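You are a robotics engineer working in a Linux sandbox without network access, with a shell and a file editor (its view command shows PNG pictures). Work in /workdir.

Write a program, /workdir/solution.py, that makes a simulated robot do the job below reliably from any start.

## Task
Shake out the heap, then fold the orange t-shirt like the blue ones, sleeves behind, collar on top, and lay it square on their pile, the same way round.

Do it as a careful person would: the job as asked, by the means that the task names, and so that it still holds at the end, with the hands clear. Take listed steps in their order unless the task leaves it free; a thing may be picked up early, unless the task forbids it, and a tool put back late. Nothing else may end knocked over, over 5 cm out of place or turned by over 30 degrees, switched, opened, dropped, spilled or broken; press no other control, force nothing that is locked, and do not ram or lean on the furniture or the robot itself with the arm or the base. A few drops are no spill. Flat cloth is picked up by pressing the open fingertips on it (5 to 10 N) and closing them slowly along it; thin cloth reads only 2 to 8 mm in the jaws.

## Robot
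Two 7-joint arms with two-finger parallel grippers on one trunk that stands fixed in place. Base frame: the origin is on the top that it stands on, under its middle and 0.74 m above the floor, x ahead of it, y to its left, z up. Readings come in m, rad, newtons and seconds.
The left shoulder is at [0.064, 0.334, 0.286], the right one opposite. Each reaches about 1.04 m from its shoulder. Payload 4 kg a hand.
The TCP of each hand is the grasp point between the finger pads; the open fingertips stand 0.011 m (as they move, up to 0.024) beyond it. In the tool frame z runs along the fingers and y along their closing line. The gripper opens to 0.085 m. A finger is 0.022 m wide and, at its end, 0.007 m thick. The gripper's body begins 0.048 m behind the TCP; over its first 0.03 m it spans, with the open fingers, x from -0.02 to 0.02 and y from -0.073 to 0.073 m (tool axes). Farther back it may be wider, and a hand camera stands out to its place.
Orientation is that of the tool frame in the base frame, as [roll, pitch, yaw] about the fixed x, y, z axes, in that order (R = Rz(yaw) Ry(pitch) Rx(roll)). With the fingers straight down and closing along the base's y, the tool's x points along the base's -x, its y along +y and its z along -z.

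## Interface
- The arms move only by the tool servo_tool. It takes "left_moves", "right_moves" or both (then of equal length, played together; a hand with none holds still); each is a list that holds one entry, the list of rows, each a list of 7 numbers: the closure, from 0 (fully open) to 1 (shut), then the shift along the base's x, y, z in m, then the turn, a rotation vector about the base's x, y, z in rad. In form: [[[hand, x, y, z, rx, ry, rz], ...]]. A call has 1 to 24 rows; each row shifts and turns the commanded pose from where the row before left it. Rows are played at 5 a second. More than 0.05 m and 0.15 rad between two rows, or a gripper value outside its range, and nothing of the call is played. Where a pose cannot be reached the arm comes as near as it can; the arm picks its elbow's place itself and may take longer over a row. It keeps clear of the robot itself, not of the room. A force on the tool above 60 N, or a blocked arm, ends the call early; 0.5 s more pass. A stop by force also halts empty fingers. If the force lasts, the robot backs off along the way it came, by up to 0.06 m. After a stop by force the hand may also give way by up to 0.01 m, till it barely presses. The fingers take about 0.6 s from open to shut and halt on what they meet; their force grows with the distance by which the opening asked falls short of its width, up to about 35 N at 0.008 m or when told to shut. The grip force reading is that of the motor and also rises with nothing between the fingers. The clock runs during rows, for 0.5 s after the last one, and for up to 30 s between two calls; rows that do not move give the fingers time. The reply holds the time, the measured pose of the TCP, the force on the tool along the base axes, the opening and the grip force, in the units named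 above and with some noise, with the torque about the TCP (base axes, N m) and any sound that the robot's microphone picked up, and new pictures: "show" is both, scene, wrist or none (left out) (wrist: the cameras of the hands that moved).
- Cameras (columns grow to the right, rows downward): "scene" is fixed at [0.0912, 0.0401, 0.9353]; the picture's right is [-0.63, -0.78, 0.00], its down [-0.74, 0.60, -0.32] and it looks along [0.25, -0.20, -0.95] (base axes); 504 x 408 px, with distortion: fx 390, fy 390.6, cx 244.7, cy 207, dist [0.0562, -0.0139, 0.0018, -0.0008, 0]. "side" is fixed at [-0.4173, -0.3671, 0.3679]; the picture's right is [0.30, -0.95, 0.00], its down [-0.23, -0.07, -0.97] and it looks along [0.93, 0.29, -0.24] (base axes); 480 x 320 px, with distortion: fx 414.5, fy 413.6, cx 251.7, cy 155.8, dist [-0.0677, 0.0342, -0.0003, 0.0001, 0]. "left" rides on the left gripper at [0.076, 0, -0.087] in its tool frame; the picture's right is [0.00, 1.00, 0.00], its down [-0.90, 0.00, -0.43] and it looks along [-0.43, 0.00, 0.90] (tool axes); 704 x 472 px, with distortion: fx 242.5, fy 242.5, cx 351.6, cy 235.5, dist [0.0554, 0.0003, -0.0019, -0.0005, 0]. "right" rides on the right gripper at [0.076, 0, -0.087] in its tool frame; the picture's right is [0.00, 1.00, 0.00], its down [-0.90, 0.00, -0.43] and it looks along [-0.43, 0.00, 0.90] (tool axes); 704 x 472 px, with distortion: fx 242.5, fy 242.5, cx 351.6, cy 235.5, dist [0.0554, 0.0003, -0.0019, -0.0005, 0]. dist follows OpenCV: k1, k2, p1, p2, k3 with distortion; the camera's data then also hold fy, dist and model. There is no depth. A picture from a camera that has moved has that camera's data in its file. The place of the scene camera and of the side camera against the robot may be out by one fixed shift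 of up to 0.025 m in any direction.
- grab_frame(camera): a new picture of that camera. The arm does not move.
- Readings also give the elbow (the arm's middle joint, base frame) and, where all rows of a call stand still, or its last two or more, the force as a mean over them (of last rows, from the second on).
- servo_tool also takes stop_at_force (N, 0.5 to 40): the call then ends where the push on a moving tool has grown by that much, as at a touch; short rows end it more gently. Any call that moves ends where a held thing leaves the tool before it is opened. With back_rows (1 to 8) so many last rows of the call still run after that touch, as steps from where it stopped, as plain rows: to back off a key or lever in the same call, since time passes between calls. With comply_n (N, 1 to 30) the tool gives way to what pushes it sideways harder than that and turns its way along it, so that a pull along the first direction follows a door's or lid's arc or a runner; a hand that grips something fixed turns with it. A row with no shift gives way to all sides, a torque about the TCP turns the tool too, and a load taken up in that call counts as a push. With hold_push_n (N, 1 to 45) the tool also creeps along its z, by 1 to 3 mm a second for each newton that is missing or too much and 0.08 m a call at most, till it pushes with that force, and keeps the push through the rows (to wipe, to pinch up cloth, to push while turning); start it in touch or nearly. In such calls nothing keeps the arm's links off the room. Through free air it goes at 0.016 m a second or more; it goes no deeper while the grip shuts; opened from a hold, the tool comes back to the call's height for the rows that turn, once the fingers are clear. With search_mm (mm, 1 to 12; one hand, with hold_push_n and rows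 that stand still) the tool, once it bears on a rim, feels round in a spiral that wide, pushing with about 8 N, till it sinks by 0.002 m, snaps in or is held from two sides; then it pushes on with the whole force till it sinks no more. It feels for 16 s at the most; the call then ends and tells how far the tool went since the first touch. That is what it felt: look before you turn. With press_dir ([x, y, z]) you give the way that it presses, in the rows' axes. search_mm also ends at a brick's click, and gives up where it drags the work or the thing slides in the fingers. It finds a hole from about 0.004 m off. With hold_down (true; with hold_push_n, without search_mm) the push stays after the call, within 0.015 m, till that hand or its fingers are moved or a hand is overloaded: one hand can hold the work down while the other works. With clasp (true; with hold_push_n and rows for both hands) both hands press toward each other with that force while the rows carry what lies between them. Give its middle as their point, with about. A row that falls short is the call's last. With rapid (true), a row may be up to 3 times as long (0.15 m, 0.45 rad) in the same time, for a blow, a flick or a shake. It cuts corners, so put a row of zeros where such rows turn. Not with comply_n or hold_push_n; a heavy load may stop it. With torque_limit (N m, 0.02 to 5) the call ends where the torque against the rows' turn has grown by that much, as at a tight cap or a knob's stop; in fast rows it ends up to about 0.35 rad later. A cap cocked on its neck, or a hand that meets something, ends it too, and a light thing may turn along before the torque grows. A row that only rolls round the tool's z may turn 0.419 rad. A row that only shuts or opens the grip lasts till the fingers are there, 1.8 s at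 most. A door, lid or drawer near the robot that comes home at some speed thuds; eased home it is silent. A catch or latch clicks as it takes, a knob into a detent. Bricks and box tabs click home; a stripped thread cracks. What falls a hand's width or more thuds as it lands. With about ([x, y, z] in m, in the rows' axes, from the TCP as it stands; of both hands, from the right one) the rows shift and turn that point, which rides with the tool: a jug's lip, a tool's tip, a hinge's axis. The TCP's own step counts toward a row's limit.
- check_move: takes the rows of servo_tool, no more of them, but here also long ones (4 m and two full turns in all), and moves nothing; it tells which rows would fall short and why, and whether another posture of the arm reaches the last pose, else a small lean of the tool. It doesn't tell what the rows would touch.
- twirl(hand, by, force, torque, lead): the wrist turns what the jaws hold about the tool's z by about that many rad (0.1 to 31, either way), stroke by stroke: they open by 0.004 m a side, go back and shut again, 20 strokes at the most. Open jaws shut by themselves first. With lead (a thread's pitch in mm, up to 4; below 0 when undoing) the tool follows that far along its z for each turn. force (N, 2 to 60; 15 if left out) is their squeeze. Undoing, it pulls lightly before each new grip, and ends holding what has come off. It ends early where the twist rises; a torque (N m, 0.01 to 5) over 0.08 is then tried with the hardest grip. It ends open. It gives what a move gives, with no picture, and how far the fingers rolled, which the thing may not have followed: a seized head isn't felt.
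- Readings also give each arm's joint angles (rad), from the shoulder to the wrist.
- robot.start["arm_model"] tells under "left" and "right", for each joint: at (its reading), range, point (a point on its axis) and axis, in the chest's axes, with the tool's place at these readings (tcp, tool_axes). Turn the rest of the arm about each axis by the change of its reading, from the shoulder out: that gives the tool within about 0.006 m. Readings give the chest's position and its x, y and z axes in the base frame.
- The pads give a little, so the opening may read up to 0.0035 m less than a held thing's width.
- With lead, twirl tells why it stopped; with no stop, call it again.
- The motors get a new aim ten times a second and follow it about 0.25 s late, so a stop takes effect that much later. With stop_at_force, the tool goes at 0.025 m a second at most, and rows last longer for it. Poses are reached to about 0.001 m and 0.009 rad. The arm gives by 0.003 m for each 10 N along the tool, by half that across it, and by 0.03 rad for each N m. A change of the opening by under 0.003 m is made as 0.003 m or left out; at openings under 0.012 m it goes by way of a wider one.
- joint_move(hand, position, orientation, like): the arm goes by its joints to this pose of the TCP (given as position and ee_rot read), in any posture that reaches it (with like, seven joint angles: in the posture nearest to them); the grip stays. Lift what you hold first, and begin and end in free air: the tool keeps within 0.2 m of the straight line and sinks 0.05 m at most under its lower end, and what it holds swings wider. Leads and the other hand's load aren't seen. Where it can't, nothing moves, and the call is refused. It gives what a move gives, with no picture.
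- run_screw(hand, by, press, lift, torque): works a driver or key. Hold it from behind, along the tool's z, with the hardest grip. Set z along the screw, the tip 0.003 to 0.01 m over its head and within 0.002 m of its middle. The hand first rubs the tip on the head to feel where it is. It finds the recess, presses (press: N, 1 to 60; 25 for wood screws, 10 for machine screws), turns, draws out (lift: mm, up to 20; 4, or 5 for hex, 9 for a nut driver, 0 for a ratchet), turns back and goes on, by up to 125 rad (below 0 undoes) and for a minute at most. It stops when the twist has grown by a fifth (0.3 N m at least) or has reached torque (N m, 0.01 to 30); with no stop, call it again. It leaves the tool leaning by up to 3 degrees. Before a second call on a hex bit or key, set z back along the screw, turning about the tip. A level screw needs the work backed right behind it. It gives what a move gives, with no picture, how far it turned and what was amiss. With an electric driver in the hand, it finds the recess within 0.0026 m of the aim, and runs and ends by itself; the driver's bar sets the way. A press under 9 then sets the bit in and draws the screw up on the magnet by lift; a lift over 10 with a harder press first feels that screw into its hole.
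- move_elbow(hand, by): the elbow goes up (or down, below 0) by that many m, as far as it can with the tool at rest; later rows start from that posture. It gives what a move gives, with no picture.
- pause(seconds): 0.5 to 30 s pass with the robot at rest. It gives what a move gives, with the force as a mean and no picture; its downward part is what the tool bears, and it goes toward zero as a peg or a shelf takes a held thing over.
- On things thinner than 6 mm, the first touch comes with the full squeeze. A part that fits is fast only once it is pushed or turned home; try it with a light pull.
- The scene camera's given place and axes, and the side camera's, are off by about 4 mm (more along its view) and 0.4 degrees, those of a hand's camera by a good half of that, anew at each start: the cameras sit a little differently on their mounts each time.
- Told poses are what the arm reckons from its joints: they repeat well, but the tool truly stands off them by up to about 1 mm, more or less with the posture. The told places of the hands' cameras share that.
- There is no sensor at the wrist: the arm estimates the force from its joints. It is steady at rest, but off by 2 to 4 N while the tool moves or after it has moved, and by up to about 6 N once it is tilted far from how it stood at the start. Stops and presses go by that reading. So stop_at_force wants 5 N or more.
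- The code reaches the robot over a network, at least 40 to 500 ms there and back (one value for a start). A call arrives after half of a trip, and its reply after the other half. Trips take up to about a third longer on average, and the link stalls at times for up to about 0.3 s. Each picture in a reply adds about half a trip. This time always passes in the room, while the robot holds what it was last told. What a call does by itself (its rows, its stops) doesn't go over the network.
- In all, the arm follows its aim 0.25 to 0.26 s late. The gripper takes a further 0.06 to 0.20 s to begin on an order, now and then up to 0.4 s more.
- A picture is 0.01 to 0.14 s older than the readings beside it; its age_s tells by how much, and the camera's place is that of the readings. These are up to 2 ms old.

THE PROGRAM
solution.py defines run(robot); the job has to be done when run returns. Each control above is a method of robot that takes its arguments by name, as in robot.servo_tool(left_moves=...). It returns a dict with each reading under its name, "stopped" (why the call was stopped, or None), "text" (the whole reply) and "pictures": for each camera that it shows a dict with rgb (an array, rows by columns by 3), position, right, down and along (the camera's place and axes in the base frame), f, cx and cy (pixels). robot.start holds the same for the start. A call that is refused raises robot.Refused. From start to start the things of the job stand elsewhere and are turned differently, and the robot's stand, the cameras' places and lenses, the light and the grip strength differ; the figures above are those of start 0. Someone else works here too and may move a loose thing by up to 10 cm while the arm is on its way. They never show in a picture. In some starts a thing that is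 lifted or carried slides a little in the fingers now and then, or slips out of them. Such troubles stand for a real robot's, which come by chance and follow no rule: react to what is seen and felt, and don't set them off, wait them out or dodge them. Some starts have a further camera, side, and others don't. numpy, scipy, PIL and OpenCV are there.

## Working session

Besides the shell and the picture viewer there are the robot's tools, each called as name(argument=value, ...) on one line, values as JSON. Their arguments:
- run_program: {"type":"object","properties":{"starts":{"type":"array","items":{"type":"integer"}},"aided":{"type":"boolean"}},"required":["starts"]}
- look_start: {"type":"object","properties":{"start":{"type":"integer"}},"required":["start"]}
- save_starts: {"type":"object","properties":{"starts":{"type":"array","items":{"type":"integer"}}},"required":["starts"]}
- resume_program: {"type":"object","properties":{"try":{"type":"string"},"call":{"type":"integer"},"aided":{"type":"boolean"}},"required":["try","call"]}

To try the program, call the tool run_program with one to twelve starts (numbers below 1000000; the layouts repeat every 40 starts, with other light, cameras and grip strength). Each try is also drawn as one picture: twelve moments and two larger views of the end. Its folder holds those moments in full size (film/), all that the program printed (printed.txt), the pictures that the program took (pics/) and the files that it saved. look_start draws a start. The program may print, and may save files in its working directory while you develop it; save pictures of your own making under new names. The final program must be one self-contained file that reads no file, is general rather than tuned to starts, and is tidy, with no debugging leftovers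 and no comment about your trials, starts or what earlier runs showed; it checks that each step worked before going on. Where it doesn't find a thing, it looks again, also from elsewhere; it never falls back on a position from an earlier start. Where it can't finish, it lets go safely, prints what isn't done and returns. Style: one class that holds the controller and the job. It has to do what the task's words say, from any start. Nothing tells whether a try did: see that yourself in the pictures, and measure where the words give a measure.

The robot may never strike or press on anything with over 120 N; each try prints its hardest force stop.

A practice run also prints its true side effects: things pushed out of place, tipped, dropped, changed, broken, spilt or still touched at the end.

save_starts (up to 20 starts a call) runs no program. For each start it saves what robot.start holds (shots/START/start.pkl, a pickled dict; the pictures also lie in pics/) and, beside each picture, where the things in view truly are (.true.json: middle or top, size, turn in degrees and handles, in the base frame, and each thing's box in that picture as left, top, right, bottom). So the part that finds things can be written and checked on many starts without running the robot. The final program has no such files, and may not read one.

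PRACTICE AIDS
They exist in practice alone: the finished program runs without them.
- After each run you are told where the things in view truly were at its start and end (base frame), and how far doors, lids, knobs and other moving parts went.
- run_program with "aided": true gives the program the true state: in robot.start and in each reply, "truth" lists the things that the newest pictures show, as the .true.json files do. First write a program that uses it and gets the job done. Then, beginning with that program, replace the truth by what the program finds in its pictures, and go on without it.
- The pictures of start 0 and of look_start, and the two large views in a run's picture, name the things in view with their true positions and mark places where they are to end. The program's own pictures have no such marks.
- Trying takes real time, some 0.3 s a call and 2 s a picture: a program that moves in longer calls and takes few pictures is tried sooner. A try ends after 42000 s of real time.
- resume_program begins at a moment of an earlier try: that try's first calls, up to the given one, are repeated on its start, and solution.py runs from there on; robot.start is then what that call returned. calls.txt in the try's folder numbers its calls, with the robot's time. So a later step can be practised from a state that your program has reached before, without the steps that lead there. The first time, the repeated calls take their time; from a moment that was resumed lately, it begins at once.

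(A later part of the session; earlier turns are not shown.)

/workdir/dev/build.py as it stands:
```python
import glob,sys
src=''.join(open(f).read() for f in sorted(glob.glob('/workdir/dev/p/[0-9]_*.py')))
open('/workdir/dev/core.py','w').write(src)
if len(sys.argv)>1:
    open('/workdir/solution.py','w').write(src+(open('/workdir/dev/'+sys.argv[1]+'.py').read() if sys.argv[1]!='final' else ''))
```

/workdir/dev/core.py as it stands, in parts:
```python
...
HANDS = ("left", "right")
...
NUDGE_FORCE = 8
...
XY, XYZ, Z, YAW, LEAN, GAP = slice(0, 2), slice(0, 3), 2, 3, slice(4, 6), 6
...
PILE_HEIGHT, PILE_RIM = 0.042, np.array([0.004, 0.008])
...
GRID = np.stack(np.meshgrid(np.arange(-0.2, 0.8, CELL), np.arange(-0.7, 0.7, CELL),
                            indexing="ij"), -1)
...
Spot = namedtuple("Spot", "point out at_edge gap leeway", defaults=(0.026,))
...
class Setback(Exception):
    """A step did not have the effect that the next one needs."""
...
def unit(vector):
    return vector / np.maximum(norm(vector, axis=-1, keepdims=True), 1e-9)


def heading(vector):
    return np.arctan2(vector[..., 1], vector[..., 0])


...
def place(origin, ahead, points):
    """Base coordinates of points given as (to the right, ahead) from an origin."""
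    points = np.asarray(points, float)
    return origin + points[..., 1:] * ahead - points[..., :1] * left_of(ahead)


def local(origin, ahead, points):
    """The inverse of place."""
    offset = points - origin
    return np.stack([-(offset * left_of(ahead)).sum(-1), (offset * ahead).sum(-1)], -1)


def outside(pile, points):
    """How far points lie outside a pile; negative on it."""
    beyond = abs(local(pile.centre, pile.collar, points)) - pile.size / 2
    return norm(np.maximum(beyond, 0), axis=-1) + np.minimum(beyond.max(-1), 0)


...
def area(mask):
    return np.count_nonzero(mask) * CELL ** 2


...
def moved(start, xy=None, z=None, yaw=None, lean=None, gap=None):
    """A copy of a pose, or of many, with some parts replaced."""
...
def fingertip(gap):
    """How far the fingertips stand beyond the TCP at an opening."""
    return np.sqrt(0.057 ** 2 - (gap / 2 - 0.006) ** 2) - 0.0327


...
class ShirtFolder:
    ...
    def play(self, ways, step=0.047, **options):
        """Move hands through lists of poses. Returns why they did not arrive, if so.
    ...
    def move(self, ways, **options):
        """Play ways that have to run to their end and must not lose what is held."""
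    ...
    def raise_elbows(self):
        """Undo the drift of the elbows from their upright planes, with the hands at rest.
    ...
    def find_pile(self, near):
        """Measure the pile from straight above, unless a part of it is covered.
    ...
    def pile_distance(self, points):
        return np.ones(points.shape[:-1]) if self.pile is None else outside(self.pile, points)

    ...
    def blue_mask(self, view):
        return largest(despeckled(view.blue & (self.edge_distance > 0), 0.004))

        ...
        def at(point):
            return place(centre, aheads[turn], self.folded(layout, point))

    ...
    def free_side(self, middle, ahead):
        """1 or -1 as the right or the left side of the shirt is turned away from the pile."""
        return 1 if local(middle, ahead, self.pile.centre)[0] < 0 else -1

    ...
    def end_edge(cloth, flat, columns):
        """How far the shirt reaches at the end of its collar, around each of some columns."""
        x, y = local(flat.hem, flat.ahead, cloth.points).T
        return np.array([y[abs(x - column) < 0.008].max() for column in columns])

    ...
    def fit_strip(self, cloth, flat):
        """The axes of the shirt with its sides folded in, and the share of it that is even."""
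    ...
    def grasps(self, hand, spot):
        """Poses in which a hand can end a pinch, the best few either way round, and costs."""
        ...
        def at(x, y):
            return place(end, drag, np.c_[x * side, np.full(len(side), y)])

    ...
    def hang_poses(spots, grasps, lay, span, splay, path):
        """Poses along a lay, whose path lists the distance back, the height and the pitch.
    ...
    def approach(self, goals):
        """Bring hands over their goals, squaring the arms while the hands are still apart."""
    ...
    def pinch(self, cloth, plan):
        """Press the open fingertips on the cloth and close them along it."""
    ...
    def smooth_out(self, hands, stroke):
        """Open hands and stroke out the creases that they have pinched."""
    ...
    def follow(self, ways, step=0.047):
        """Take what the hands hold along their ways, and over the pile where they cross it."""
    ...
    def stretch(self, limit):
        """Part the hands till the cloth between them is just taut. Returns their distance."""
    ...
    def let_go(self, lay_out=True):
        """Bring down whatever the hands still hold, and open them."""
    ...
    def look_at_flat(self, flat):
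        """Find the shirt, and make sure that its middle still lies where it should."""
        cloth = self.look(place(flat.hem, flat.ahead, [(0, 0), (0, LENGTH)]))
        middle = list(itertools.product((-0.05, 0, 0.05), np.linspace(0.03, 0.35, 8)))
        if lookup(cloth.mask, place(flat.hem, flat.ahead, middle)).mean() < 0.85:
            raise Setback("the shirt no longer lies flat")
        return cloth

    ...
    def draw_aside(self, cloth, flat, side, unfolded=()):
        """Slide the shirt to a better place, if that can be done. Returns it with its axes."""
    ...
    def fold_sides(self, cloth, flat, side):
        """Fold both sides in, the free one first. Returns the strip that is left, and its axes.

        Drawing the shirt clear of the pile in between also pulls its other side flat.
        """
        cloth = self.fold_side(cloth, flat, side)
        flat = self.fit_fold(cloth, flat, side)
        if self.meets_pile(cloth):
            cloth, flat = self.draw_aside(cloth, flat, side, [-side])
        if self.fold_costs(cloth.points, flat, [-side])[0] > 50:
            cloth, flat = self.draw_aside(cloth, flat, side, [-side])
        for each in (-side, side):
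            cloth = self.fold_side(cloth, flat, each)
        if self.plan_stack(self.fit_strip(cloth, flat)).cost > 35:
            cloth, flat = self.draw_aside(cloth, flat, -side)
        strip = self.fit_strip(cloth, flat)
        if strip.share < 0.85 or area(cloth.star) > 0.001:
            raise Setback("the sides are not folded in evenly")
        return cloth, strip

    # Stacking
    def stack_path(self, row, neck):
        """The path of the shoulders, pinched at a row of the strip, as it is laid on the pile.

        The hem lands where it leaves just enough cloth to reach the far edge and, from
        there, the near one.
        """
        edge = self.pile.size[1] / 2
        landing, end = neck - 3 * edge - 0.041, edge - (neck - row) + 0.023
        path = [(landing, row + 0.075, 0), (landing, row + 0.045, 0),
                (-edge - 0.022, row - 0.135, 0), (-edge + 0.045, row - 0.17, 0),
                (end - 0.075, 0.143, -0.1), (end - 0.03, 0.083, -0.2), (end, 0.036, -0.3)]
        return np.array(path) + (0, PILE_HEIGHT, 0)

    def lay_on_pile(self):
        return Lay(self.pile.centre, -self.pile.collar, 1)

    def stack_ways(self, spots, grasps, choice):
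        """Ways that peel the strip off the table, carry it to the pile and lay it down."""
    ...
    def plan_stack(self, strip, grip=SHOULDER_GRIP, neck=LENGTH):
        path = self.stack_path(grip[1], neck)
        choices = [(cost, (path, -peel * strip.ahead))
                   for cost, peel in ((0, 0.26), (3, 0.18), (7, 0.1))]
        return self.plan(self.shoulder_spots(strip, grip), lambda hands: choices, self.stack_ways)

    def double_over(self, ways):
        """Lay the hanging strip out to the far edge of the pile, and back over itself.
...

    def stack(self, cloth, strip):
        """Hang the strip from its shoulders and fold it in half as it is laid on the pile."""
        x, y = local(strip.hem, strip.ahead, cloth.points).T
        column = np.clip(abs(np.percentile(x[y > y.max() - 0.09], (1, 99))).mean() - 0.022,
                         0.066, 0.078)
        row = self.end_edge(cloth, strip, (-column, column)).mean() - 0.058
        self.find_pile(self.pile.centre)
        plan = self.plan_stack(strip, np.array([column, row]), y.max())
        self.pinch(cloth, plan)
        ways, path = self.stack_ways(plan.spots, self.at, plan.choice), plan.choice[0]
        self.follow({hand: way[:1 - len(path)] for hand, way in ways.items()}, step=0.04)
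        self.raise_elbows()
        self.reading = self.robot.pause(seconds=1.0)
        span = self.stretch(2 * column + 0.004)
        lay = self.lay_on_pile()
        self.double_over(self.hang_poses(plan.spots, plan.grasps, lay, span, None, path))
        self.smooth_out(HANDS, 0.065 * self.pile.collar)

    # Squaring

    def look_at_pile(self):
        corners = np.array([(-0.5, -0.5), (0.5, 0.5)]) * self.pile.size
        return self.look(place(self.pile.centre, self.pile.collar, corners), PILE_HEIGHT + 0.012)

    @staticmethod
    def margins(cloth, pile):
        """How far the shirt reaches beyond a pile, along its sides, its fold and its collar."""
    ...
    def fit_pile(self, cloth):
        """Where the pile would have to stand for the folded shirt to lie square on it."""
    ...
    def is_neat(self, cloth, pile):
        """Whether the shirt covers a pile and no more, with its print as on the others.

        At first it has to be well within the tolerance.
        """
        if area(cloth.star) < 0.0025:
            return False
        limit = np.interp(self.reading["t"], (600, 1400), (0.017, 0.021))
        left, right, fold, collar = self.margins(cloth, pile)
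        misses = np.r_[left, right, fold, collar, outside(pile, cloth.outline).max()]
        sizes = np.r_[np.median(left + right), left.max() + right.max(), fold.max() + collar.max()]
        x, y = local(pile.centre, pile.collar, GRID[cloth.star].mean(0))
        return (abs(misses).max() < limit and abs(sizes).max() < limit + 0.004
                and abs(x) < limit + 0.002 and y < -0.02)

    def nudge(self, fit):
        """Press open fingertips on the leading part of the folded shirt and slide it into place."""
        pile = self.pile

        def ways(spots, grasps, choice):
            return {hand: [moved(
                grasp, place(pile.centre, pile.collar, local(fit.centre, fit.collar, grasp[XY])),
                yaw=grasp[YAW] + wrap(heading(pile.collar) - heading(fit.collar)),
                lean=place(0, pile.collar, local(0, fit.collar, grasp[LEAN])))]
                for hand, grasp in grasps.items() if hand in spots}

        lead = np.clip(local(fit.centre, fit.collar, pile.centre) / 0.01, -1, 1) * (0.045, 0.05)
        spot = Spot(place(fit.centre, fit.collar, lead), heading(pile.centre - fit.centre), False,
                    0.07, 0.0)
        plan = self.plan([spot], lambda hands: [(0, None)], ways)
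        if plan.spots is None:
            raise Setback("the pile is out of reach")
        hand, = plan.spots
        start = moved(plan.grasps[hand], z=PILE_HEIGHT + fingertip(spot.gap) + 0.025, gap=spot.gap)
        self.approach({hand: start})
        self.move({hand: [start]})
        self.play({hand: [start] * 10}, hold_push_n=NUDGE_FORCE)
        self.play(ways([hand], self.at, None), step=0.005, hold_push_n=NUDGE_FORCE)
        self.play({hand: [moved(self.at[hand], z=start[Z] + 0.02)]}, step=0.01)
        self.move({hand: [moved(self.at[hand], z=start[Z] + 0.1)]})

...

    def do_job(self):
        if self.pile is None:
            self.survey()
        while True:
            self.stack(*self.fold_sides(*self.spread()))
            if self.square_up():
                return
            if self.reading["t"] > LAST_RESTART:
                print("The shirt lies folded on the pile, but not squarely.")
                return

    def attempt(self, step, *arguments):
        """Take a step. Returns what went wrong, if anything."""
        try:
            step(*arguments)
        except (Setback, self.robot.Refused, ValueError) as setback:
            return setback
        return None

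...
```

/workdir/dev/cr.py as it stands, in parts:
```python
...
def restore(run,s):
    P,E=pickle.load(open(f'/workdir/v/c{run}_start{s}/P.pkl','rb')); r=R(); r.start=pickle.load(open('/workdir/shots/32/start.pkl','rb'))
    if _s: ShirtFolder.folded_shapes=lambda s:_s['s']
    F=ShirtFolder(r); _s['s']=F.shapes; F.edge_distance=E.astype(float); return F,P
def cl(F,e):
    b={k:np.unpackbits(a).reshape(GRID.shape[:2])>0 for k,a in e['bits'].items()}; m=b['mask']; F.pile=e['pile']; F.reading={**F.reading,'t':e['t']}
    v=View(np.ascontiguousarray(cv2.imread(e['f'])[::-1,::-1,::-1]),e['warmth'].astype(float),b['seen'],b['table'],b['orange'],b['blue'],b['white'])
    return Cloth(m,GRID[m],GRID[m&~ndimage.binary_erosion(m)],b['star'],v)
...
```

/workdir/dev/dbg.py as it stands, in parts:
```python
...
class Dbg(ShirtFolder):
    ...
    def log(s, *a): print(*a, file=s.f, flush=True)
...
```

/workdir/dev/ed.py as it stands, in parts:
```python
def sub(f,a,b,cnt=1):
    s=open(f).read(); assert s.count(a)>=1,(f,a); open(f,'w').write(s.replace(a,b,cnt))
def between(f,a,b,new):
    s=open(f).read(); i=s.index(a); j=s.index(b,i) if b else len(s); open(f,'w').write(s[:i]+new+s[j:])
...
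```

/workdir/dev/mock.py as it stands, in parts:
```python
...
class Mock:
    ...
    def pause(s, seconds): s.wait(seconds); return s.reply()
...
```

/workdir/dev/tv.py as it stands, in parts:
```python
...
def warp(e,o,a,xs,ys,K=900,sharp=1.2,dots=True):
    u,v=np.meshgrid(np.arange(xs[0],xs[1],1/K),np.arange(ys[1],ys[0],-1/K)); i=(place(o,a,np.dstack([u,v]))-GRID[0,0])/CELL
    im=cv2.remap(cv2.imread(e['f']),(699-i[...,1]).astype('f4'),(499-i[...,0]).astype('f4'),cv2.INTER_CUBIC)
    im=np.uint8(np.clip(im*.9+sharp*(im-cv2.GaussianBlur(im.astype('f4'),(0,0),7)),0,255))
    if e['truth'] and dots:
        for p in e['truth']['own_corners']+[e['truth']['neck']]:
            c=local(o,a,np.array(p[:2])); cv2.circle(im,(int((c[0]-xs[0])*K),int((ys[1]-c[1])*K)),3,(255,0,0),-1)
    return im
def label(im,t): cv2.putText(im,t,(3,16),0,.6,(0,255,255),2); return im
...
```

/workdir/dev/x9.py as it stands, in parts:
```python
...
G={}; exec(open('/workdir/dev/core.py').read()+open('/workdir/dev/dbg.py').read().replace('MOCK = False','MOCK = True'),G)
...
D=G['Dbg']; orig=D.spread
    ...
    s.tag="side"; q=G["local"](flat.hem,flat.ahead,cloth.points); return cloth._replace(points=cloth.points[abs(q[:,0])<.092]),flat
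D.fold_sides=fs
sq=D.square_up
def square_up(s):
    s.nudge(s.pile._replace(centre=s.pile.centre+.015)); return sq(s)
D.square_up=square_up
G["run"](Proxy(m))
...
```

View /workdir/v/a.png

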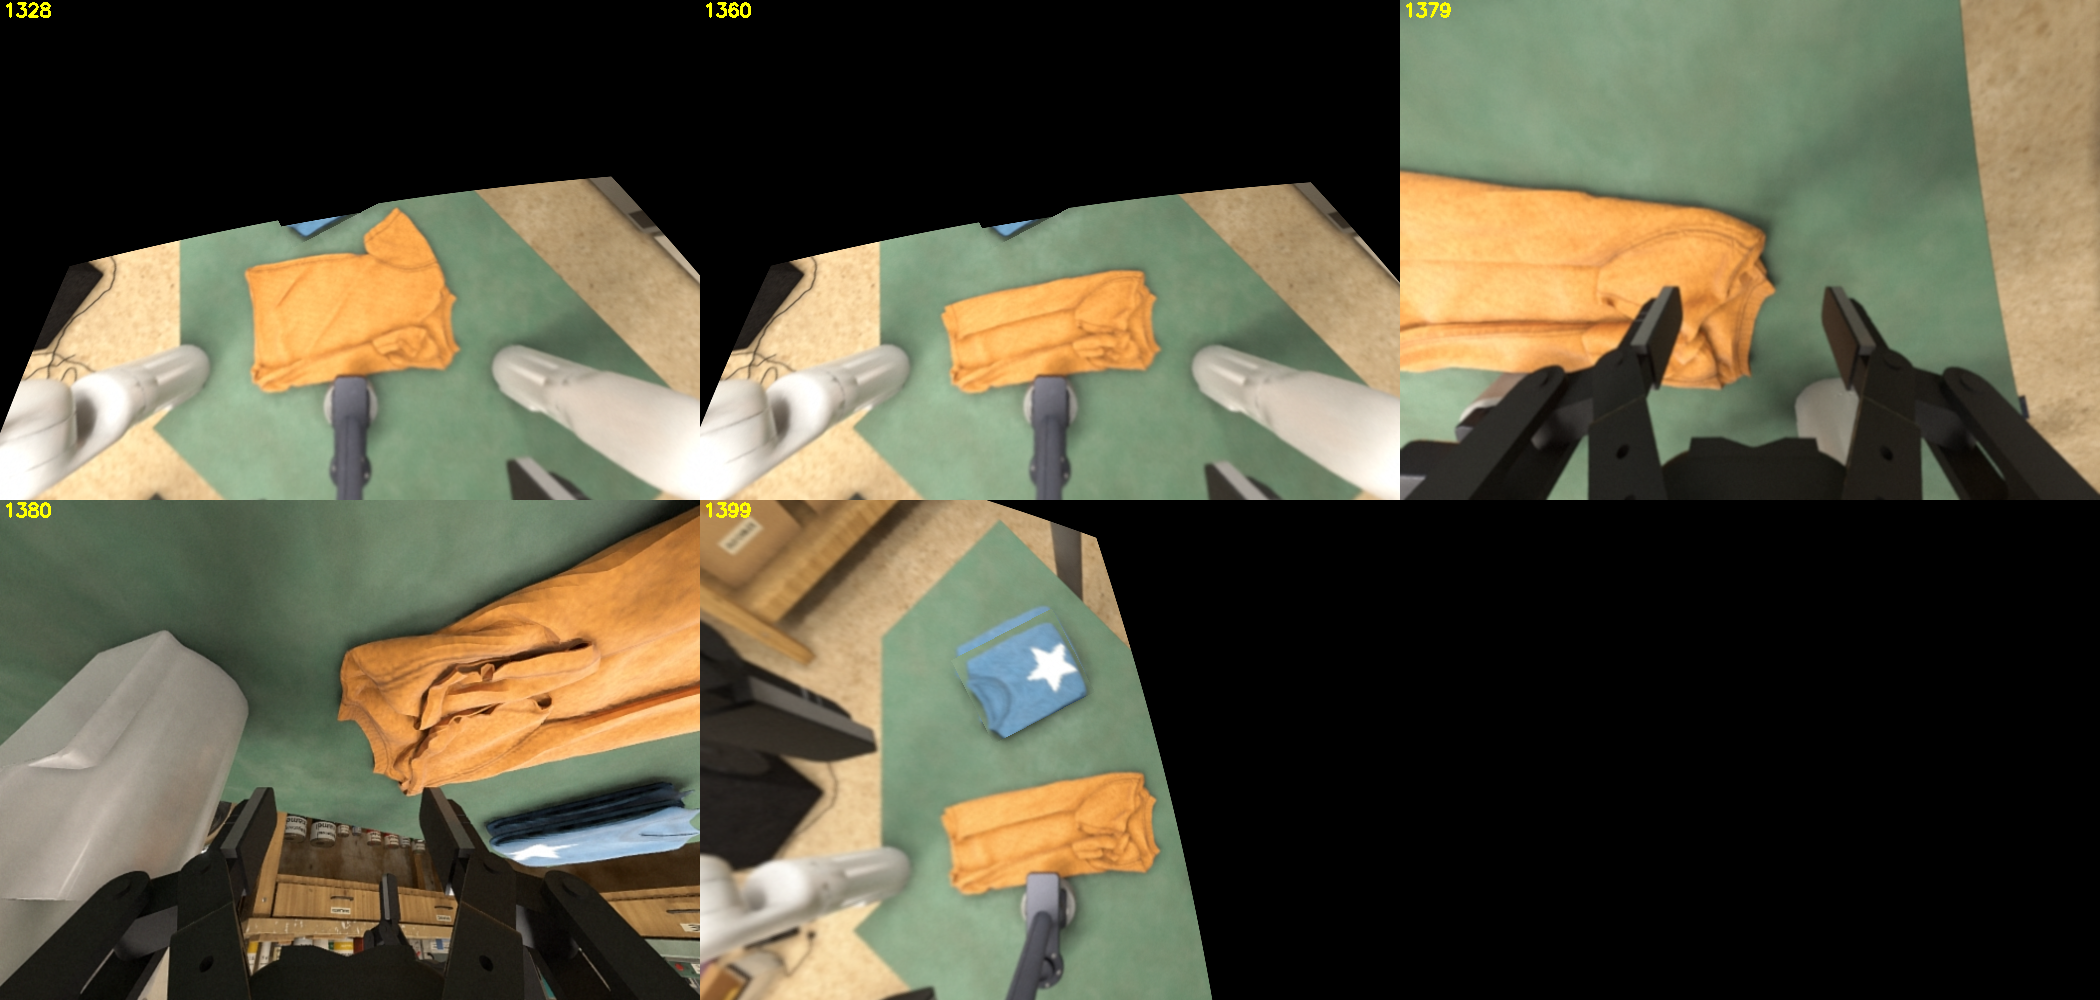

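```bash
cd /workdir/dev; cat ed.py; python3 - <<'E'
from ed import *
between(J,'    def nudge(self, fit):','    def do_job(self):','''    def nudge(self, point, shift):
        """Press open fingertips on the folded shirt and slide them, in the axes of the pile.

        They press ahead of the point that is to move, so that the cloth is pulled, not pushed.
        """
        def ways(spots, grasps, choice):
            return {hand: [moved(grasps[hand], grasps[hand][XY] + slide)] for hand in spots}

        slide = place(0, self.pile.collar, np.clip(1.3 * shift, -0.03, 0.03))
        spot = Spot(place(self.pile.centre, self.pile.collar, point) + 0.04 * unit(slide),
                    heading(slide), False, 0.07, 0.0)
        plan = self.plan([spot], lambda hands: [(0, None)], ways)
        if plan.spots is None:
            raise Setback("the pile is out of reach")
        hand, = plan.spots
        start = moved(plan.grasps[hand], z=PILE_HEIGHT + fingertip(spot.gap) + 0.025, gap=spot.gap)
        self.approach({hand: start})
        self.move({hand: [start]})
        self.play({hand: [start] * 10}, hold_push_n=NUDGE_FORCE)
        self.play(ways([hand], self.at, None), step=0.005, hold_push_n=NUDGE_FORCE)
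        self.play({hand: [moved(self.at[hand], z=start[Z] + 0.02)]}, step=0.01)
        self.move({hand: [moved(self.at[hand], z=start[Z] + 0.1)]})

    def square_up(self):
        """Nudge a well folded shirt lengthwise, and each end of it sideways, till it lies square.

        Returns whether it is then neat, with the shirts under it in place.
        """
        for nudges in range(4, -1, -1):
            cloth = self.look_at_pile()
            neat = self.is_neat(cloth, self.pile)
            left, right, fold, collar = self.margins(cloth, self.pile)
            point, shift = max(np.array([
                [(0, 0), (0, (fold.mean() - collar.mean()) / 2)],
                [(0, -0.06), ((left - right)[:3].mean() / 2, 0)],
                [(0, 0.045), ((left - right)[-3:].mean() / 2, 0)]]), key=lambda way: norm(way[1]))
            if (not nudges or norm(shift) < (0.009 if neat else 0.005)
                    or not self.is_neat(cloth, self.fit_pile(cloth))):
                break
            self.attempt(self.nudge, point, shift)
        astray = self.blue_mask(cloth.view) & (self.pile_distance(GRID) > 0.015)
        return neat and area(astray) < 0.0005

''')
between(J,'    def stack(self, cloth, strip):','    # Squaring','''    def take_shoulders(self, cloth, strip):
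        """Pinch the strip at both shoulders. Returns the plan for stacking it."""
        x, y = local(strip.hem, strip.ahead, cloth.points).T
        column = np.clip(abs(np.percentile(x[y > y.max() - 0.09], (1, 99))).mean() - 0.022,
                         0.066, 0.078)
        row = self.end_edge(cloth, strip, (-column, column)).mean() - 0.058
        plan = self.plan_stack(strip, np.array([column, row]), y.max())
        self.pinch(cloth, plan)
        return plan

    def stack(self, cloth, strip):
        """Hang the strip from its shoulders and fold it in half as it is laid on the pile.

        If they cannot be taken where they lie, it is first drawn away from the stand.
        """
        self.find_pile(self.pile.centre)
        try:
            plan = self.take_shoulders(cloth, strip)
        except Setback:
            self.let_go(lay_out=False)
            side = -self.free_side(cloth.points.mean(0), strip.ahead)
            cloth, strip = self.draw_aside(self.look_at_flat(strip), strip, side)
            plan = self.take_shoulders(cloth, self.even_strip(cloth, strip))
        ways, path = self.stack_ways(plan.spots, self.at, plan.choice), plan.choice[0]
        self.follow({hand: way[:1 - len(path)] for hand, way in ways.items()}, step=0.04)
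        self.raise_elbows()
        self.reading = self.robot.pause(seconds=1.0)
        span = self.stretch(norm(plan.spots["left"].point - plan.spots["right"].point) + 0.004)
        lay = self.lay_on_pile()
        self.double_over(self.hang_poses(plan.spots, plan.grasps, lay, span, None, path))
        self.smooth_out(HANDS, 0.065 * self.pile.collar)

''')
sub(J,'''        strip = self.fit_strip(cloth, flat)
        if strip.share < 0.85 or area(cloth.star) > 0.001:
            raise Setback("the sides are not folded in evenly")
        return cloth, strip
''','''        return cloth, self.even_strip(cloth, flat)

    def even_strip(self, cloth, flat):
        """The axes of the strip, which has to be even and to have its print underneath."""
        strip = self.fit_strip(cloth, flat)
        if strip.share < 0.85 or area(cloth.star) > 0.001:
            raise Setback("the sides are not folded in evenly")
        return strip
''')
sub(J,'neck - 3 * edge - 0.041, edge - (neck - row) + 0.023','neck - 3 * edge - 0.047, edge - (neck - row) + 0.019')
sub(J,'''        return (abs(misses).max() < limit and abs(sizes).max() < limit + 0.004
''','''        return (misses.max() < limit and max(-misses.min(), *abs(sizes)) < limit + 0.004
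''')
E
python3 build.py; python3 - <<'E'
import sys; sys.path.insert(0,'/workdir/dev')
from cr import *; from tv import warp,label,out
T=[]
for s in range(6000,6012):
    F,P=restore('016',s)
    for e in P:
        if e['tag']!='end': continue
        c=cl(F,e); p=e['pile']; f=F.fit_pile(c); K=1100
        l,r,fo,co=F.margins(c,p); sh=np.int_(1000*np.array([(fo.mean()-co.mean())/2,(l-r)[:3].mean()/2,(l-r)[-3:].mean()/2]))
        B=warp(e,p.centre,p.collar,(-.135,.135),(-.145,.145),K,dots=False)
        w,h=p.size/2; cv2.rectangle(B,(int((.135-w)*K),int((.145-h)*K)),(int((.135+w)*K),int((.145+h)*K)),(255,255,255),1)
        T.append(label(B,f"{s} t{e['t']:.0f} {int(F.is_neat(c,p))} {int(F.is_neat(c,f))} {sh}"))
        print(s,int(e['t']),F.is_neat(c,p),F.is_neat(c,f),sh,*[np.int_(1000*m) for m in F.margins(c,f)],'over',int(1000*outside(f,c.outline).max()),'star',np.int_(1000*local(f.centre,f.collar,GRID[c.star].mean(0))))
out(T,7)
E
```

```text
def sub(f,a,b,cnt=1):
    s=open(f).read(); assert s.count(a)>=1,(f,a); open(f,'w').write(s.replace(a,b,cnt))
def between(f,a,b,new):
    s=open(f).read(); i=s.index(a); j=s.index(b,i) if b else len(s); open(f,'w').write(s[:i]+new+s[j:])
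H,M,V,P,D,J=('/workdir/dev/p/'+n+'.py' for n in ('1_head','2_motion','3_vision','4_plan','5_hand','6_job'))
6000 683 False False [-16 -12  -7] [ 8  7  8  9 10 11  8] [  7  17  18  14  16  11 -21] [2 5 9 9 8] [8 5] over 19 star [-22 -36]
6000 1068 True True [-1 -7 -3] [-1  0  0  0  3  2  0] [  1   1   0   1   4   6 -13] [4 5 6 6 6] [13 -1] over 13 star [-11 -43]
6001 735 True True [ 7 -2 -2] [ -5  -6  -7  -8  -8 -14  -6] [-21  -5  -4  -4  -4  -5  -6] [ -7  -6  -7  -6 -16] [ -5 -12] over -4 star [ 10 -47]
6001 1256 False True [ 10 -14 -11] [-10  -9  -9  -7  -4  -3  -2] [-11 -11 -10 -10   1   1  -7] [ -6 -11 -10  -7  -8] [-11  -6] over 3 star [ -1 -53]
6002 947 False False [-5 -4 -6] [ -7  -9 -12 -14 -15 -15 -12] [ -8  -8  -9 -13 -14 -14 -17] [-5 -3 -4 -5 -5] [-10   0] over 0 star [ -4 -52]
6002 1311 True True [ -8  -4 -11] [-4  0  0 -1 -5 -6 -4] [ 1 -2 -4 -4 -4 -6 -8] [  0   2   1  -4 -11] [-5  0] over 3 star [ -3 -50]
6004 1023 False True [-11  13   5] [ 4  4  6  7  9 10 11] [4 8 7 7 7 9 2] [ 1 -1 -1 -2 -5] [-1  0] over 12 star [-13 -42]
6004 1532 False True [ 8  9 10] [0 0 0 1 2 3 3] [ 0  0  3  3  3  2 -1] [-2 -1  0  0  1] [ 5 -6] over 5 star [-16 -47]
6005 396 False True [-16   0  -4] [-7 -8 -7 -7 -5 -4 -3] [-6 -7 -7 -5 -6 -7 -8] [ -6  -6  -7  -9 -11] [-7 -8] over -3 star [ -1 -58]
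6005 1076 False False [ -5  -8 -14] [-13 -15 -15 -15 -10  -7  -5] [-18 -15 -11  -9  -7  -9 -11] [-11  -9  -9 -11  -9] [-11  -9] over -5 star [-18 -65]
6005 1773 True True [-16  -6  -3] [-2 -1 -2  0  0 -1 -6] [ -3  -1   1   4   4  -2 -13] [-3 -2 -2  2  3] [ 3 -4] over 5 star [-15 -48]
6006 545 False False [-10   0  -1] [14 14 13 12 18 14  9] [ 6 13 15 17 18 19  3] [-3 -1  0  0 -1] [ 0 -2] over 20 star [  0 -39]
6006 1111 False True [-42  -3 -13] [-1 -1  0  1  5  5  5] [-1  0  2  4  6  4  0] [-5 -4 -6 -6 -7] [ -2 -10] over 6 star [  6 -49]
6007 548 False False [-8  9 -2] [20 20 12 13 13  6 -4] [11 12 13 14 18 13  6] [ -3 -11 -11  -8  -7] [-10  -6] over 23 star [  4 -49]
6007 1017 True True [-10  11   6] [-6 -6 -4 -2 -2 -4 -1] [-4 -6 -3 -1  0 -2 -9] [0 1 2 3 2] [0 4] over 4 star [ -7 -49]
6007 1395 True True [ 0 -1  0] [-7 -5 -3  0  1  0 -4] [-4 -4 -4 -2  0  2 -7] [ 0  0 -2 -1 -2] [ 3 -6] over 3 star [  0 -46]
6008 729 True True [6 1 4] [6 5 4 3 3 4 3] [3 6 7 6 4 4 0] [-8 -5 -4 -5 -9] [ -2 -10] over 7 star [  2 -49]
6009 521 True True [-4  5  2] [-3  2  4  3  0 -2  0] [ 0  0  0  1  1  0 -2] [-4 -4 -4 -5 -5] [-7 -3] over 4 star [ 12 -47]
6010 497 True True [-3  0  0] [ 1 -1 -3 -1 -2 -2  1] [ 0  0 -1 -1 -2 -2 -1] [-1 -1 -1 -1 -3] [ 0 -3] over 2 star [ -5 -52]
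6011 394 True True [0 0 0] [ 6  4  0  0  1  0 -5] [ 3  4  2  2  1 -2 -7] [-6 -3 -2 -2 -6] [-7 -1] over 6 star [  5 -47]
```

View /workdir/v/a.png

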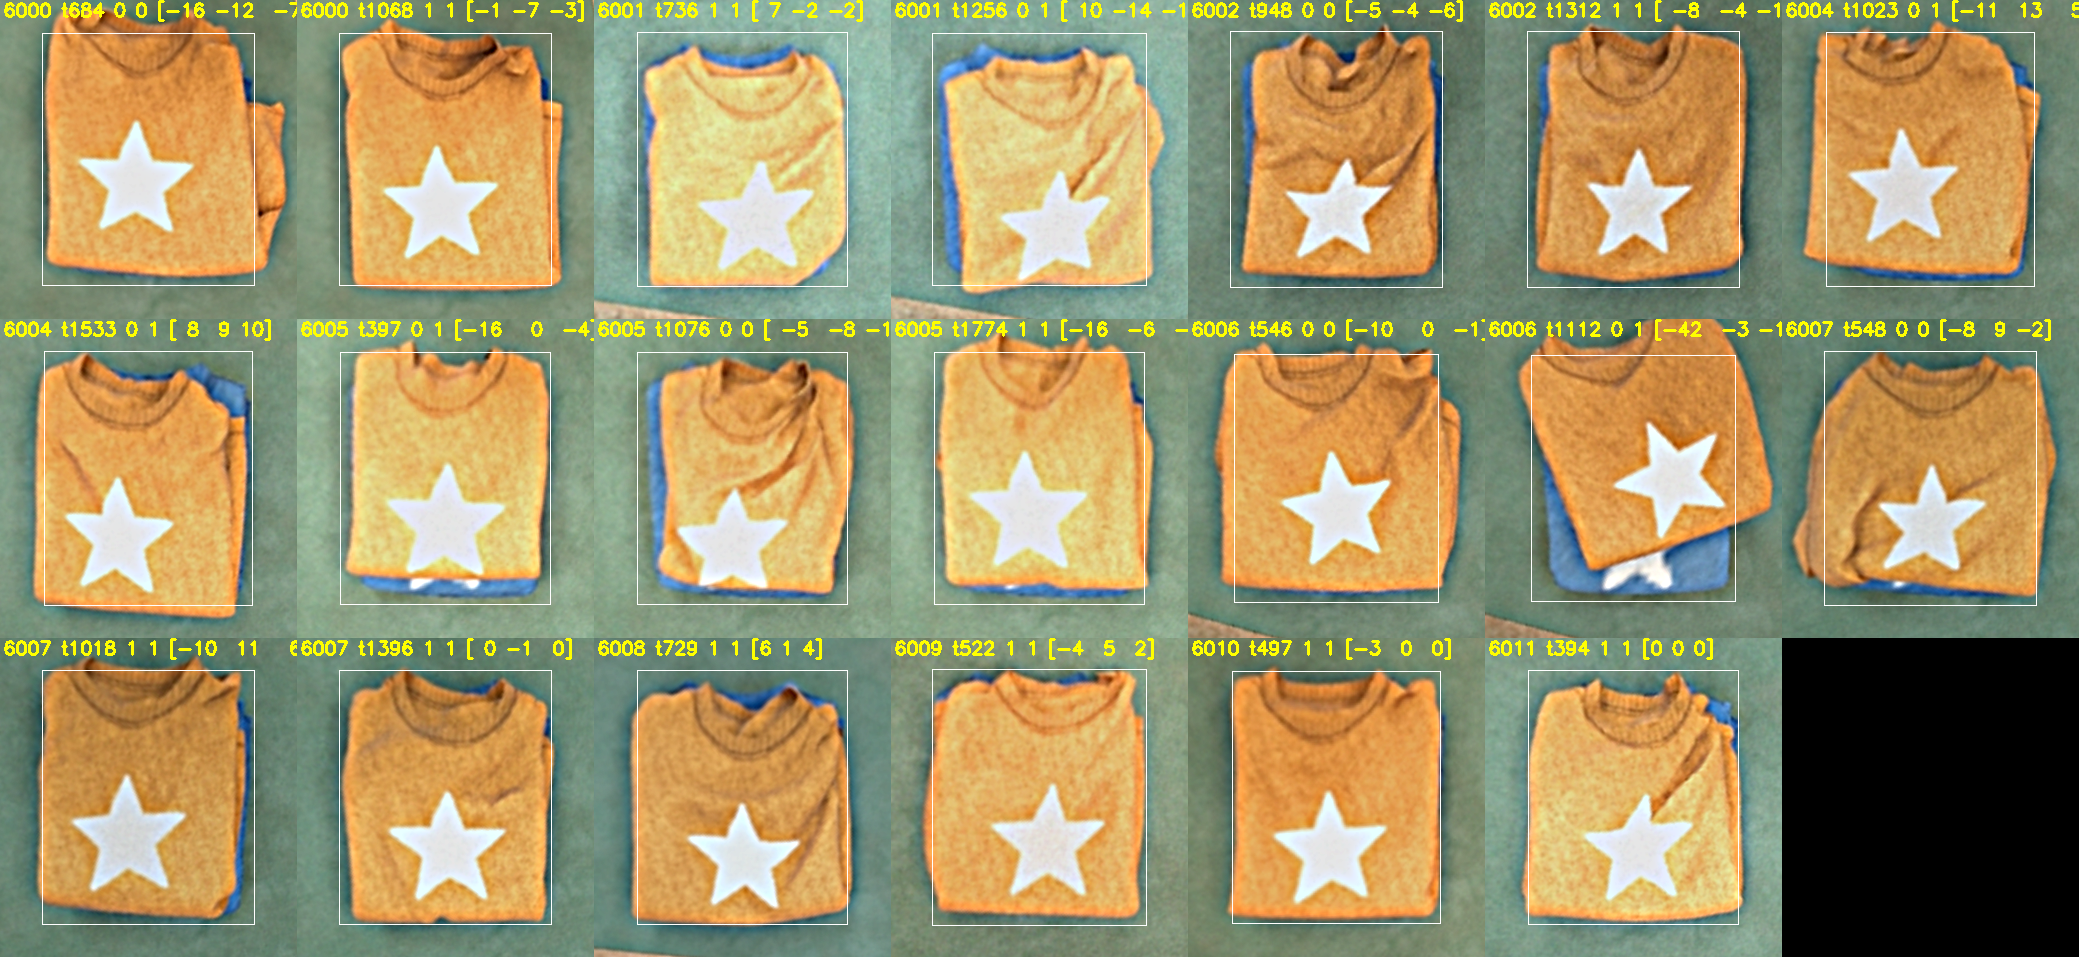

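```bash
cd /workdir/dev; python3 - <<'E'
from ed import *
sub(J,'''        sizes = np.r_[np.median(left + right), left.max() + right.max(), fold.max() + collar.max()]
''','''        width = np.median(left + right)
        sizes = np.r_[width, left.max() + right.max(), fold.max() + collar.max()]
''')
sub(J,'''                and abs(x) < limit + 0.002 and y < -0.02)
''','''                and max(left + right) - width < 0.015 and abs(x) < limit + 0.002 and y < -0.02)
''')
sub(J,'''        """Whether the shirt covers a pile and no more, with its print as on the others.
''','''        """Whether the shirt covers a pile, with nothing sticking out and its print in place.
''')
sub(J,'np.clip(1.3 * shift, -0.03, 0.03)','1.3 * shift')
sub(J,'''            if (not nudges or norm(shift) < (0.009 if neat else 0.005)
                    or not self.is_neat(cloth, self.fit_pile(cloth))):
''','''            if not (nudges and (0.009 if neat else 0.005) < norm(shift) < 0.028
                    and self.is_neat(cloth, self.fit_pile(cloth))):
''')
sub('x9.py','''    s.nudge(s.pile._replace(centre=s.pile.centre+.015)); return sq(s)
''','''    for w in np.array([[(0,0),(0,-.015)],[(0,-.06),(.015,0)],[(0,.045),(-.015,0)]]): s.log('nudge',w.tolist(),s.attempt(s.nudge,*w))
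    return sq(s)
ts=D.take_shoulders; N=[0]
def take(s,c,st):
    N[0]+=1
    if N[0]==1 and len(sys.argv)>2: raise G['Setback']('test')
    return ts(s,c,st)
D.take_shoulders=take
if len(sys.argv)>2: D.fold_sides=G['ShirtFolder'].fold_sides
''')
sub('x9.py','D.fold_sides=fs\n','D.fold_sides=fs\n')
E
python3 build.py; (timeout 400 python3 x9.py 3 r > /tmp/m3.txt 2>&1 &) ; timeout 200 python3 x9.py 32 2>&1 | tail -5; cut -c1-200 ../runs/mock_start32/log.txt | tail -40; sleep 45; cat /tmp/m3.txt | tail; cut -c1-200 ../runs/mock_start3/log.txt | tail -50
```

```text
   is flat True
is flat True
   plan 0.2 (0.0s) [[0.081, -0.186], [0.345, -0.329]] {'l': [0.08, -0.19, 0.02, -0.27, 0.0, -0.0], 'r': [0.34, -0.33, 0.02, -0.27, 0.0, -0.0]} 
   plan 0.5 (0.1s) [[0.15, 0.069], [0.446, 0.061]] {'l': [0.15, 0.07, 0.02, -0.27, 0.0, -0.0], 'r': [0.45, 0.06, 0.02, 2.88, -0.0, 0.0]} 
   plan 0.9 (0.1s) [[0.454, -0.076], [0.416, -0.215]] {'l': [0.45, -0.08, 0.02, 1.4, 0.0, 0.0], 'r': [0.42, -0.22, 0.03, -1.94, -0.04, -0.11]} 
[np.float64(0.18530123295880277), np.float64(0.4937337146416258), np.float64(0.9154889648274203)]
    joint_move left [-0.   0.1 -0.3  1.4  0.   1.6 -0. ] -> [ 0.2  0.1  0.   1.5 -0.   1.6  0. ] 7.0
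    joint_move right [-0.1  0.1  0.5  1.7 -0.   1.4  0.6] -> [-0.5  0.1  0.   1.7 -0.   1.4  0.5] 7.0
   pile [0.426 0.242] 174.1 [0.2   0.244] True
   plan 1.0 (0.1s) [[0.456, -0.08], [0.42, -0.211]] {'l': [0.46, -0.08, 0.02, 1.4, 0.0, 0.0], 'r': [0.42, -0.21, 0.03, -1.94, -0.04, -0.11]} 
[77s 14 #31] pinched l [0.456, -0.08, 0.024] F[-0.1, 0.4, 5.7] w0.005 r [0.419, -0.214, 0.025] F[-0.2, 0.7, 7.2] w0.005
[85s 16 #34] stretched 0.140 -> 0.140 l [0.428, 0.312, 0.472] F[1.9, -0.3, 1.1] w0.005 r [0.413, 0.173, 0.472] F[0.3, 1.1, 1.0] w0.005
   path {'left': [[0.07, 0.005], [0.07, 0.005], [0.07, -0.144], [0.07, -0.077], [0.07, 0.002], [0.07, 0.047], [0.07, 0.077]], 'right': [[-0.07, 0.005], [-0.07, 0.005], [-0.07, -0.144], [-0.07, -0.077]
[85s 16 #36] hang l [0.428, 0.312, 0.472] F[1.9, -0.3, 1.1] w0.005 r [0.413, 0.173, 0.472] F[0.3, 1.1, 1.0] w0.005
   on pile [[-0.111, 0.038, 0.096], [0.134, 0.042, 0.094], [0.088, -0.048, 0.327], [-0.117, -0.039, 0.327], [0.001, -0.011, 0.475]] 0.4814206659793854
[89s 18 #39] mid l [0.575, 0.288, 0.262] F[-1.2, -0.6, -0.3] w0.005 r [0.561, 0.149, 0.262] F[1.7, 0.5, 0.7] w0.005
   on pile [[-0.158, -0.05, 0.002], [0.11, 0.023, 0.016], [0.069, -0.191, 0.116], [-0.163, -0.17, 0.125], [-0.006, -0.162, 0.263]] 0.2686282694339752
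   landed [0. 0.]
[93s 19 #40] down l [0.356, 0.32, 0.078] F[-1.1, -1.7, -2.0] w0.005 r [0.342, 0.18, 0.078] F[-0.8, 1.0, 1.0] w0.005
   on pile [[-0.149, -0.042, 0.002], [0.107, 0.023, 0.015], [0.219, 0.075, 0.003], [-0.197, 0.041, 0.007], [0.002, 0.061, 0.079]] 0.08389952033758163
   plan 0.0 (0.0s) [[0.466, 0.238]] {'l': [0.47, 0.24, 0.07, -0.1, 0.0, -0.0]} 
    joint_move left [ 0.5  0.4  0.4  1.8 -0.2  1.   0.1] -> [ 0.2  0.4  0.   1.8 -0.   1.  -0.1] 7.0
nudge [[0.0, 0.0], [0.0, -0.015]] None
   plan 0.0 (0.0s) [[0.49, 0.276]] {'l': [0.49, 0.28, 0.07, 1.47, 0.0, 0.0]} 
    joint_move left [ 0.4  0.4  0.4  1.7 -0.2  1.  -1.4] -> [ 0.1  0.4  0.   1.7 -0.   1.  -1.6] 7.0
nudge [[0.0, -0.06], [0.015, 0.0]] None
   plan 0.0 (0.0s) [[0.377, 0.207]] {'l': [0.38, 0.21, 0.07, -1.67, -0.0, -0.0]} 
    joint_move left [-0.3  0.3 -0.8  2.   0.3  0.9  1. ] -> [0.4 0.2 0.  2.  0.  0.9 1.3] 7.0
nudge [[0.0, 0.045], [-0.015, 0.0]] None
    joint_move left [ 0.5  0.2  0.3  1.2 -0.1  1.8 -0.9] -> [ 0.2  0.2  0.   1.2 -0.   1.8 -1. ] 7.0
    joint_move right [-1.   0.1 -0.5  1.7  0.1  1.4  0.5] -> [-0.5  0.1  0.   1.7 -0.   1.4  0.5] 7.0
[175s 22 #70] looked end l [0.423, 0.239, 0.463] F[-1.1, 0.7, 1.1] w0.085 r [0.36, -0.5, 0.33] F[0.6, -1.0, -0.5] w0.085
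   truth {'own_corners': [[0.453, 0.089, 0.002], [0.414, 0.352, 0.015], [0.372, 0.468, 0.002], [0.359, 0.043, 0.002]], 'neck': [0.298, 0.259, 0.02], 'lies_open': 0.61, 'top_z': 0.053} area 0.074 star 
   on pile [[-0.149, -0.043, 0.002], [0.108, 0.023, 0.015], [0.219, 0.077, 0.002], [-0.205, 0.046, 0.002], [0.004, 0.129, 0.02]] 0.053284093737602234
STACK BAD [[-0.179, -0.155, 0.181, 0.203], [-0.137, -0.13, 0.12, 0.129]]
   on pile [[-0.149, -0.043, 0.002], [0.108, 0.023, 0.015], [0.219, 0.077, 0.002], [-0.205, 0.046, 0.002], [0.004, 0.129, 0.02]] 0.053284093737602234
STACK BAD [[-0.179, -0.155, 0.181, 0.203], [-0.137, -0.13, 0.12, 0.129]]
[175s 22 #70] end l [0.423, 0.239, 0.463] F[-1.1, 0.7, 1.1] w0.085 r [0.36, -0.5, 0.33] F[0.6, -1.0, -0.5] w0.085

mingap 0.06436049597088822 t 175.7999999999943 real 21.819087982177734
   truth {'own_corners': [[0.002, 0.128, 0.002], [0.296, 0.24, 0.002], [0.481, -0.034, 0.044], [0.06, -0.208, 0.002]], 'neck': [0.301, -0.175, 0.002], 'lies_open': 0.94, 'top_z': 0.05} area 0.133 star
   flat [0.148 0.185] -67.2 1.0 -0.218 0.233
   is flat True
is flat True
   plan 7.4 (0.0s) [[0.033, 0.118], [0.081, -0.171]] {'l': [0.05, 0.12, 0.03, -0.78, 0.17, -0.17], 'r': [0.08, -0.16, 0.03, 2.1, -0.18, 0.31]} 
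   plan 0.7 (0.1s) [[0.28, 0.212], [0.436, -0.023]] {'l': [0.28, 0.21, 0.03, -1.17, 0.05, -0.11], 'r': [0.44, -0.02, 0.07, 1.97, -0.0, 0.0]} 
   plan 3.8 (0.1s) [[0.351, -0.111], [0.218, -0.167]] {'l': [0.35, -0.11, 0.03, 0.5, 0.11, 0.06], 'r': [0.22, -0.17, 0.03, 3.18, 0.12, 0.0]} 
[np.float64(7.401522790951331), np.float64(0.6729780690917417), np.float64(3.8069712523920627)]
   plan 7.4 (0.1s) [[0.033, 0.118], [0.081, -0.171]] {'l': [0.05, 0.12, 0.03, -0.78, 0.17, -0.17], 'r': [0.08, -0.16, 0.03, 2.1, -0.18, 0.31]} 
    joint_move right [ 0.2 -0.1 -1.3  2.4 -0.1  1.1  0.7] -> [ 1.6 -0.1  0.   2.4  0.   1.1  0.4] 7.0
[46s 27 #24] pinched l [0.049, 0.12, 0.026] F[-0.4, -2.8, 6.2] w0.005 r [0.077, -0.164, 0.026] F[-0.5, 3.4, 8.1] w0.005
   overhang left -0.011 hand at [0.043 0.017] m03_overrawl.png
   overhang right -0.026 hand at [-0.027  0.302] m05_overrawr.png
   overhang left 0.025 hand at [0.063 0.017] m07_overrawl.png
   overhang right 0.01 hand at [-0.007  0.302] m09_overrawr.png
    joint_move right [ 0.   0.1  0.6  1.7 -0.1  1.4  0.6] -> [-0.5  0.1  0.   1.7 -0.   1.4  0.5] 7.0
[75s 38 #36] looked heap l [0.226, -0.01, 0.463] F[-0.0, 0.6, 0.4] w0.085 r [0.36, -0.5, 0.33] F[-1.0, 0.7, 0.2] w0.085
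   truth {'own_corners': [[0.113, 0.185, 0.006], [0.317, 0.205, 0.002], [0.37, -0.102, 0.002], [0.27, -0.075, 0.027]], 'neck': [0.291, -0.16, 0.018], 'lies_open': 0.53, 'top_z': 0.046} area 0.077 star
   fold edge 1 [0.091 0.097 0.101 0.102 0.104 0.101 0.097 0.095] other [0.161 0.147 0.12  0.102 0.079 0.087 0.091 0.094] pile -0.008
  SLIDE 50.8 ([[0.022, -0.036], [0.122, 0.372]], ['left', 'right'])
    joint_move left [ 0.9 -0.  -0.4  2.3 -0.   1.  -0.2] -> [ 1.4 -0.   0.   2.3 -0.   1.  -0.2] 7.0
    joint_move right [-0.   0.  -0.5  2.3 -0.   1.  -0. ] -> [ 0.5 -0.   0.   2.3 -0.   1.  -0. ] 7.0
[101s 49 #45] pinched l [0.11, 0.101, 0.025] F[0.9, 1.7, 6.3] w0.005 r [0.224, -0.171, 0.025] F[0.6, -1.1, 6.4] w0.005
    move_elbow left [ 0.2  0.7 -0.9  2.4 -0.2  0.7  0.6] -> [ 0.8  0.5  0.   2.4 -0.7  1.   1.3] 1.5
    joint_move right [ 0.4  0.1  1.   1.7 -0.1  1.4  0.7] -> [-0.5  0.1  0.   1.7 -0.   1.4  0.5] 7.0
[119s 53 #52] looked heap l [0.134, -0.003, 0.463] F[0.7, -0.4, 1.6] w0.085 r [0.36, -0.5, 0.33] F[-0.0, -1.9, 0.8] w0.085
   truth {'own_corners': [[0.031, 0.211, 0.005], [0.255, 0.24, 0.002], [0.384, -0.084, 0.002], [0.156, -0.073, 0.006]], 'neck': [0.163, -0.169, 0.002], 'lies_open': 0.74, 'top_z': 0.023} area 0.105 st
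   fold edge 1 [0.102 0.1   0.096 0.089 0.089 0.09  0.09  0.091] other [0.157 0.158 0.157 0.157 0.158 0.201 0.215 0.227] pile 0.014
   plan 3.9 (0.1s) [[0.234, 0.216], [0.348, -0.068]] {'l': [0.23, 0.21, 0.03, -1.33, 0.06, -0.23], 'r': [0.34, -0.07, 0.02, 1.55, 0.0, 0.0]} 
   plan 25.4 (0.6s) [[0.244, -0.122], [0.104, -0.156]] {'l': [0.25, -0.12, 0.03, 0.21, 0.23, 0.05], 'r': [0.11, -0.15, 0.03, 0.53, 0.21, 0.12]} 
   plan 3.9 (0.1s) [[0.234, 0.216], [0.348, -0.068]] {'l': [0.23, 0.21, 0.03, -1.33, 0.06, -0.23], 'r': [0.34, -0.07, 0.02, 1.55, 0.0, 0.0]} 
    joint_move left [0.9 0.  0.4 2.3 0.2 1.  0.7] -> [0.6 0.  0.  2.3 0.2 1.  0.6] 7.0
    joint_move right [ 0.2  0.3 -0.6  1.9  0.2  0.9  0.7] -> [ 0.6  0.3  0.   2.  -0.   0.9  0.9] 7.0
[144s 56 #61] pinched l [0.235, 0.211, 0.026] F[-1.1, -0.6, 8.3] w0.005 r [0.335, -0.071, 0.024] F[-0.2, 0.8, 5.4] w0.005
   overhang left -0.009 hand at [-0.02   0.021] m13_overrawl.png
   overhang right -0.016 hand at [-0.001  0.323] m15_overrawr.png
   overhang left 0.001 hand at [-0.038  0.021] m17_overrawl.png
   overhang right -0.008 hand at [-0.021  0.323] m19_overrawr.png
    joint_move left [ 0.5  0.1  1.1  1.7 -0.1  1.4  0.7] -> [-0.5  0.1  0.   1.7 -0.   1.4  0.5] 7.0
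[167s 64 #72] looked heap l [0.36, 0.5, 0.33] F[0.2, 1.3, -0.2] w0.085 r [0.136, -0.002, 0.463] F[-0.4, -0.5, -0.8] w0.085
   truth {'own_corners': [[0.03, 0.211, 0.006], [0.096, 0.2, 0.006], [0.144, -0.136, 0.018], [0.147, -0.073, 0.002]], 'neck': [0.161, -0.166, 0.012], 'lies_open': 0.51, 'top_z': 0.029} area 0.073 star
   strip [0.084 0.21 ] -75.9 1.0 [-0.094 -0.018] [0.107 0.413] [np.float64(0.173), np.float64(0.178), np.float64(0.164), np.float64(0.192), np.float64(0.194)]
   plan 20.6 (0.6s) [[0.24, -0.114], [0.1, -0.149]] {'l': [0.24, -0.11, 0.03, 0.22, 0.23, 0.05], 'r': [0.1, -0.15, 0.03, 0.54, 0.21, 0.12]} 
   strip [0.084 0.21 ] -75.9 1.0 [-0.094 -0.018] [0.107 0.413] [np.float64(0.173), np.float64(0.178), np.float64(0.164), np.float64(0.192), np.float64(0.194)]
    joint_move left [ 0.3  0.4 -0.5  1.2  0.2  1.6 -0.1] -> [ 0.6  0.3  0.   1.2 -0.   1.6  0. ] 7.0
    joint_move right [ 0.3  0.1  0.9  1.7 -0.1  1.4  0.6] -> [-0.5  0.1  0.   1.7 -0.   1.4  0.5] 7.0
   pile [0.437 0.063] 116.9 [0.199 0.244] True
    joint_move left [ 0.9  0.1 -0.5  1.3  0.   1.8  1.5] -> [1.3 0.1 0.  1.3 0.  1.8 1.5] 7.0
[198s 65 #82] looked end l [0.139, 0.007, 0.463] F[0.0, -0.1, -0.9] w0.085 r [0.36, -0.5, 0.33] F[-0.0, -0.3, 0.7] w0.085
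   truth {'own_corners': [[0.03, 0.211, 0.006], [0.096, 0.2, 0.006], [0.144, -0.136, 0.018], [0.147, -0.073, 0.002]], 'neck': [0.161, -0.166, 0.012], 'lies_open': 0.51, 'top_z': 0.029} area 0.072 star
```

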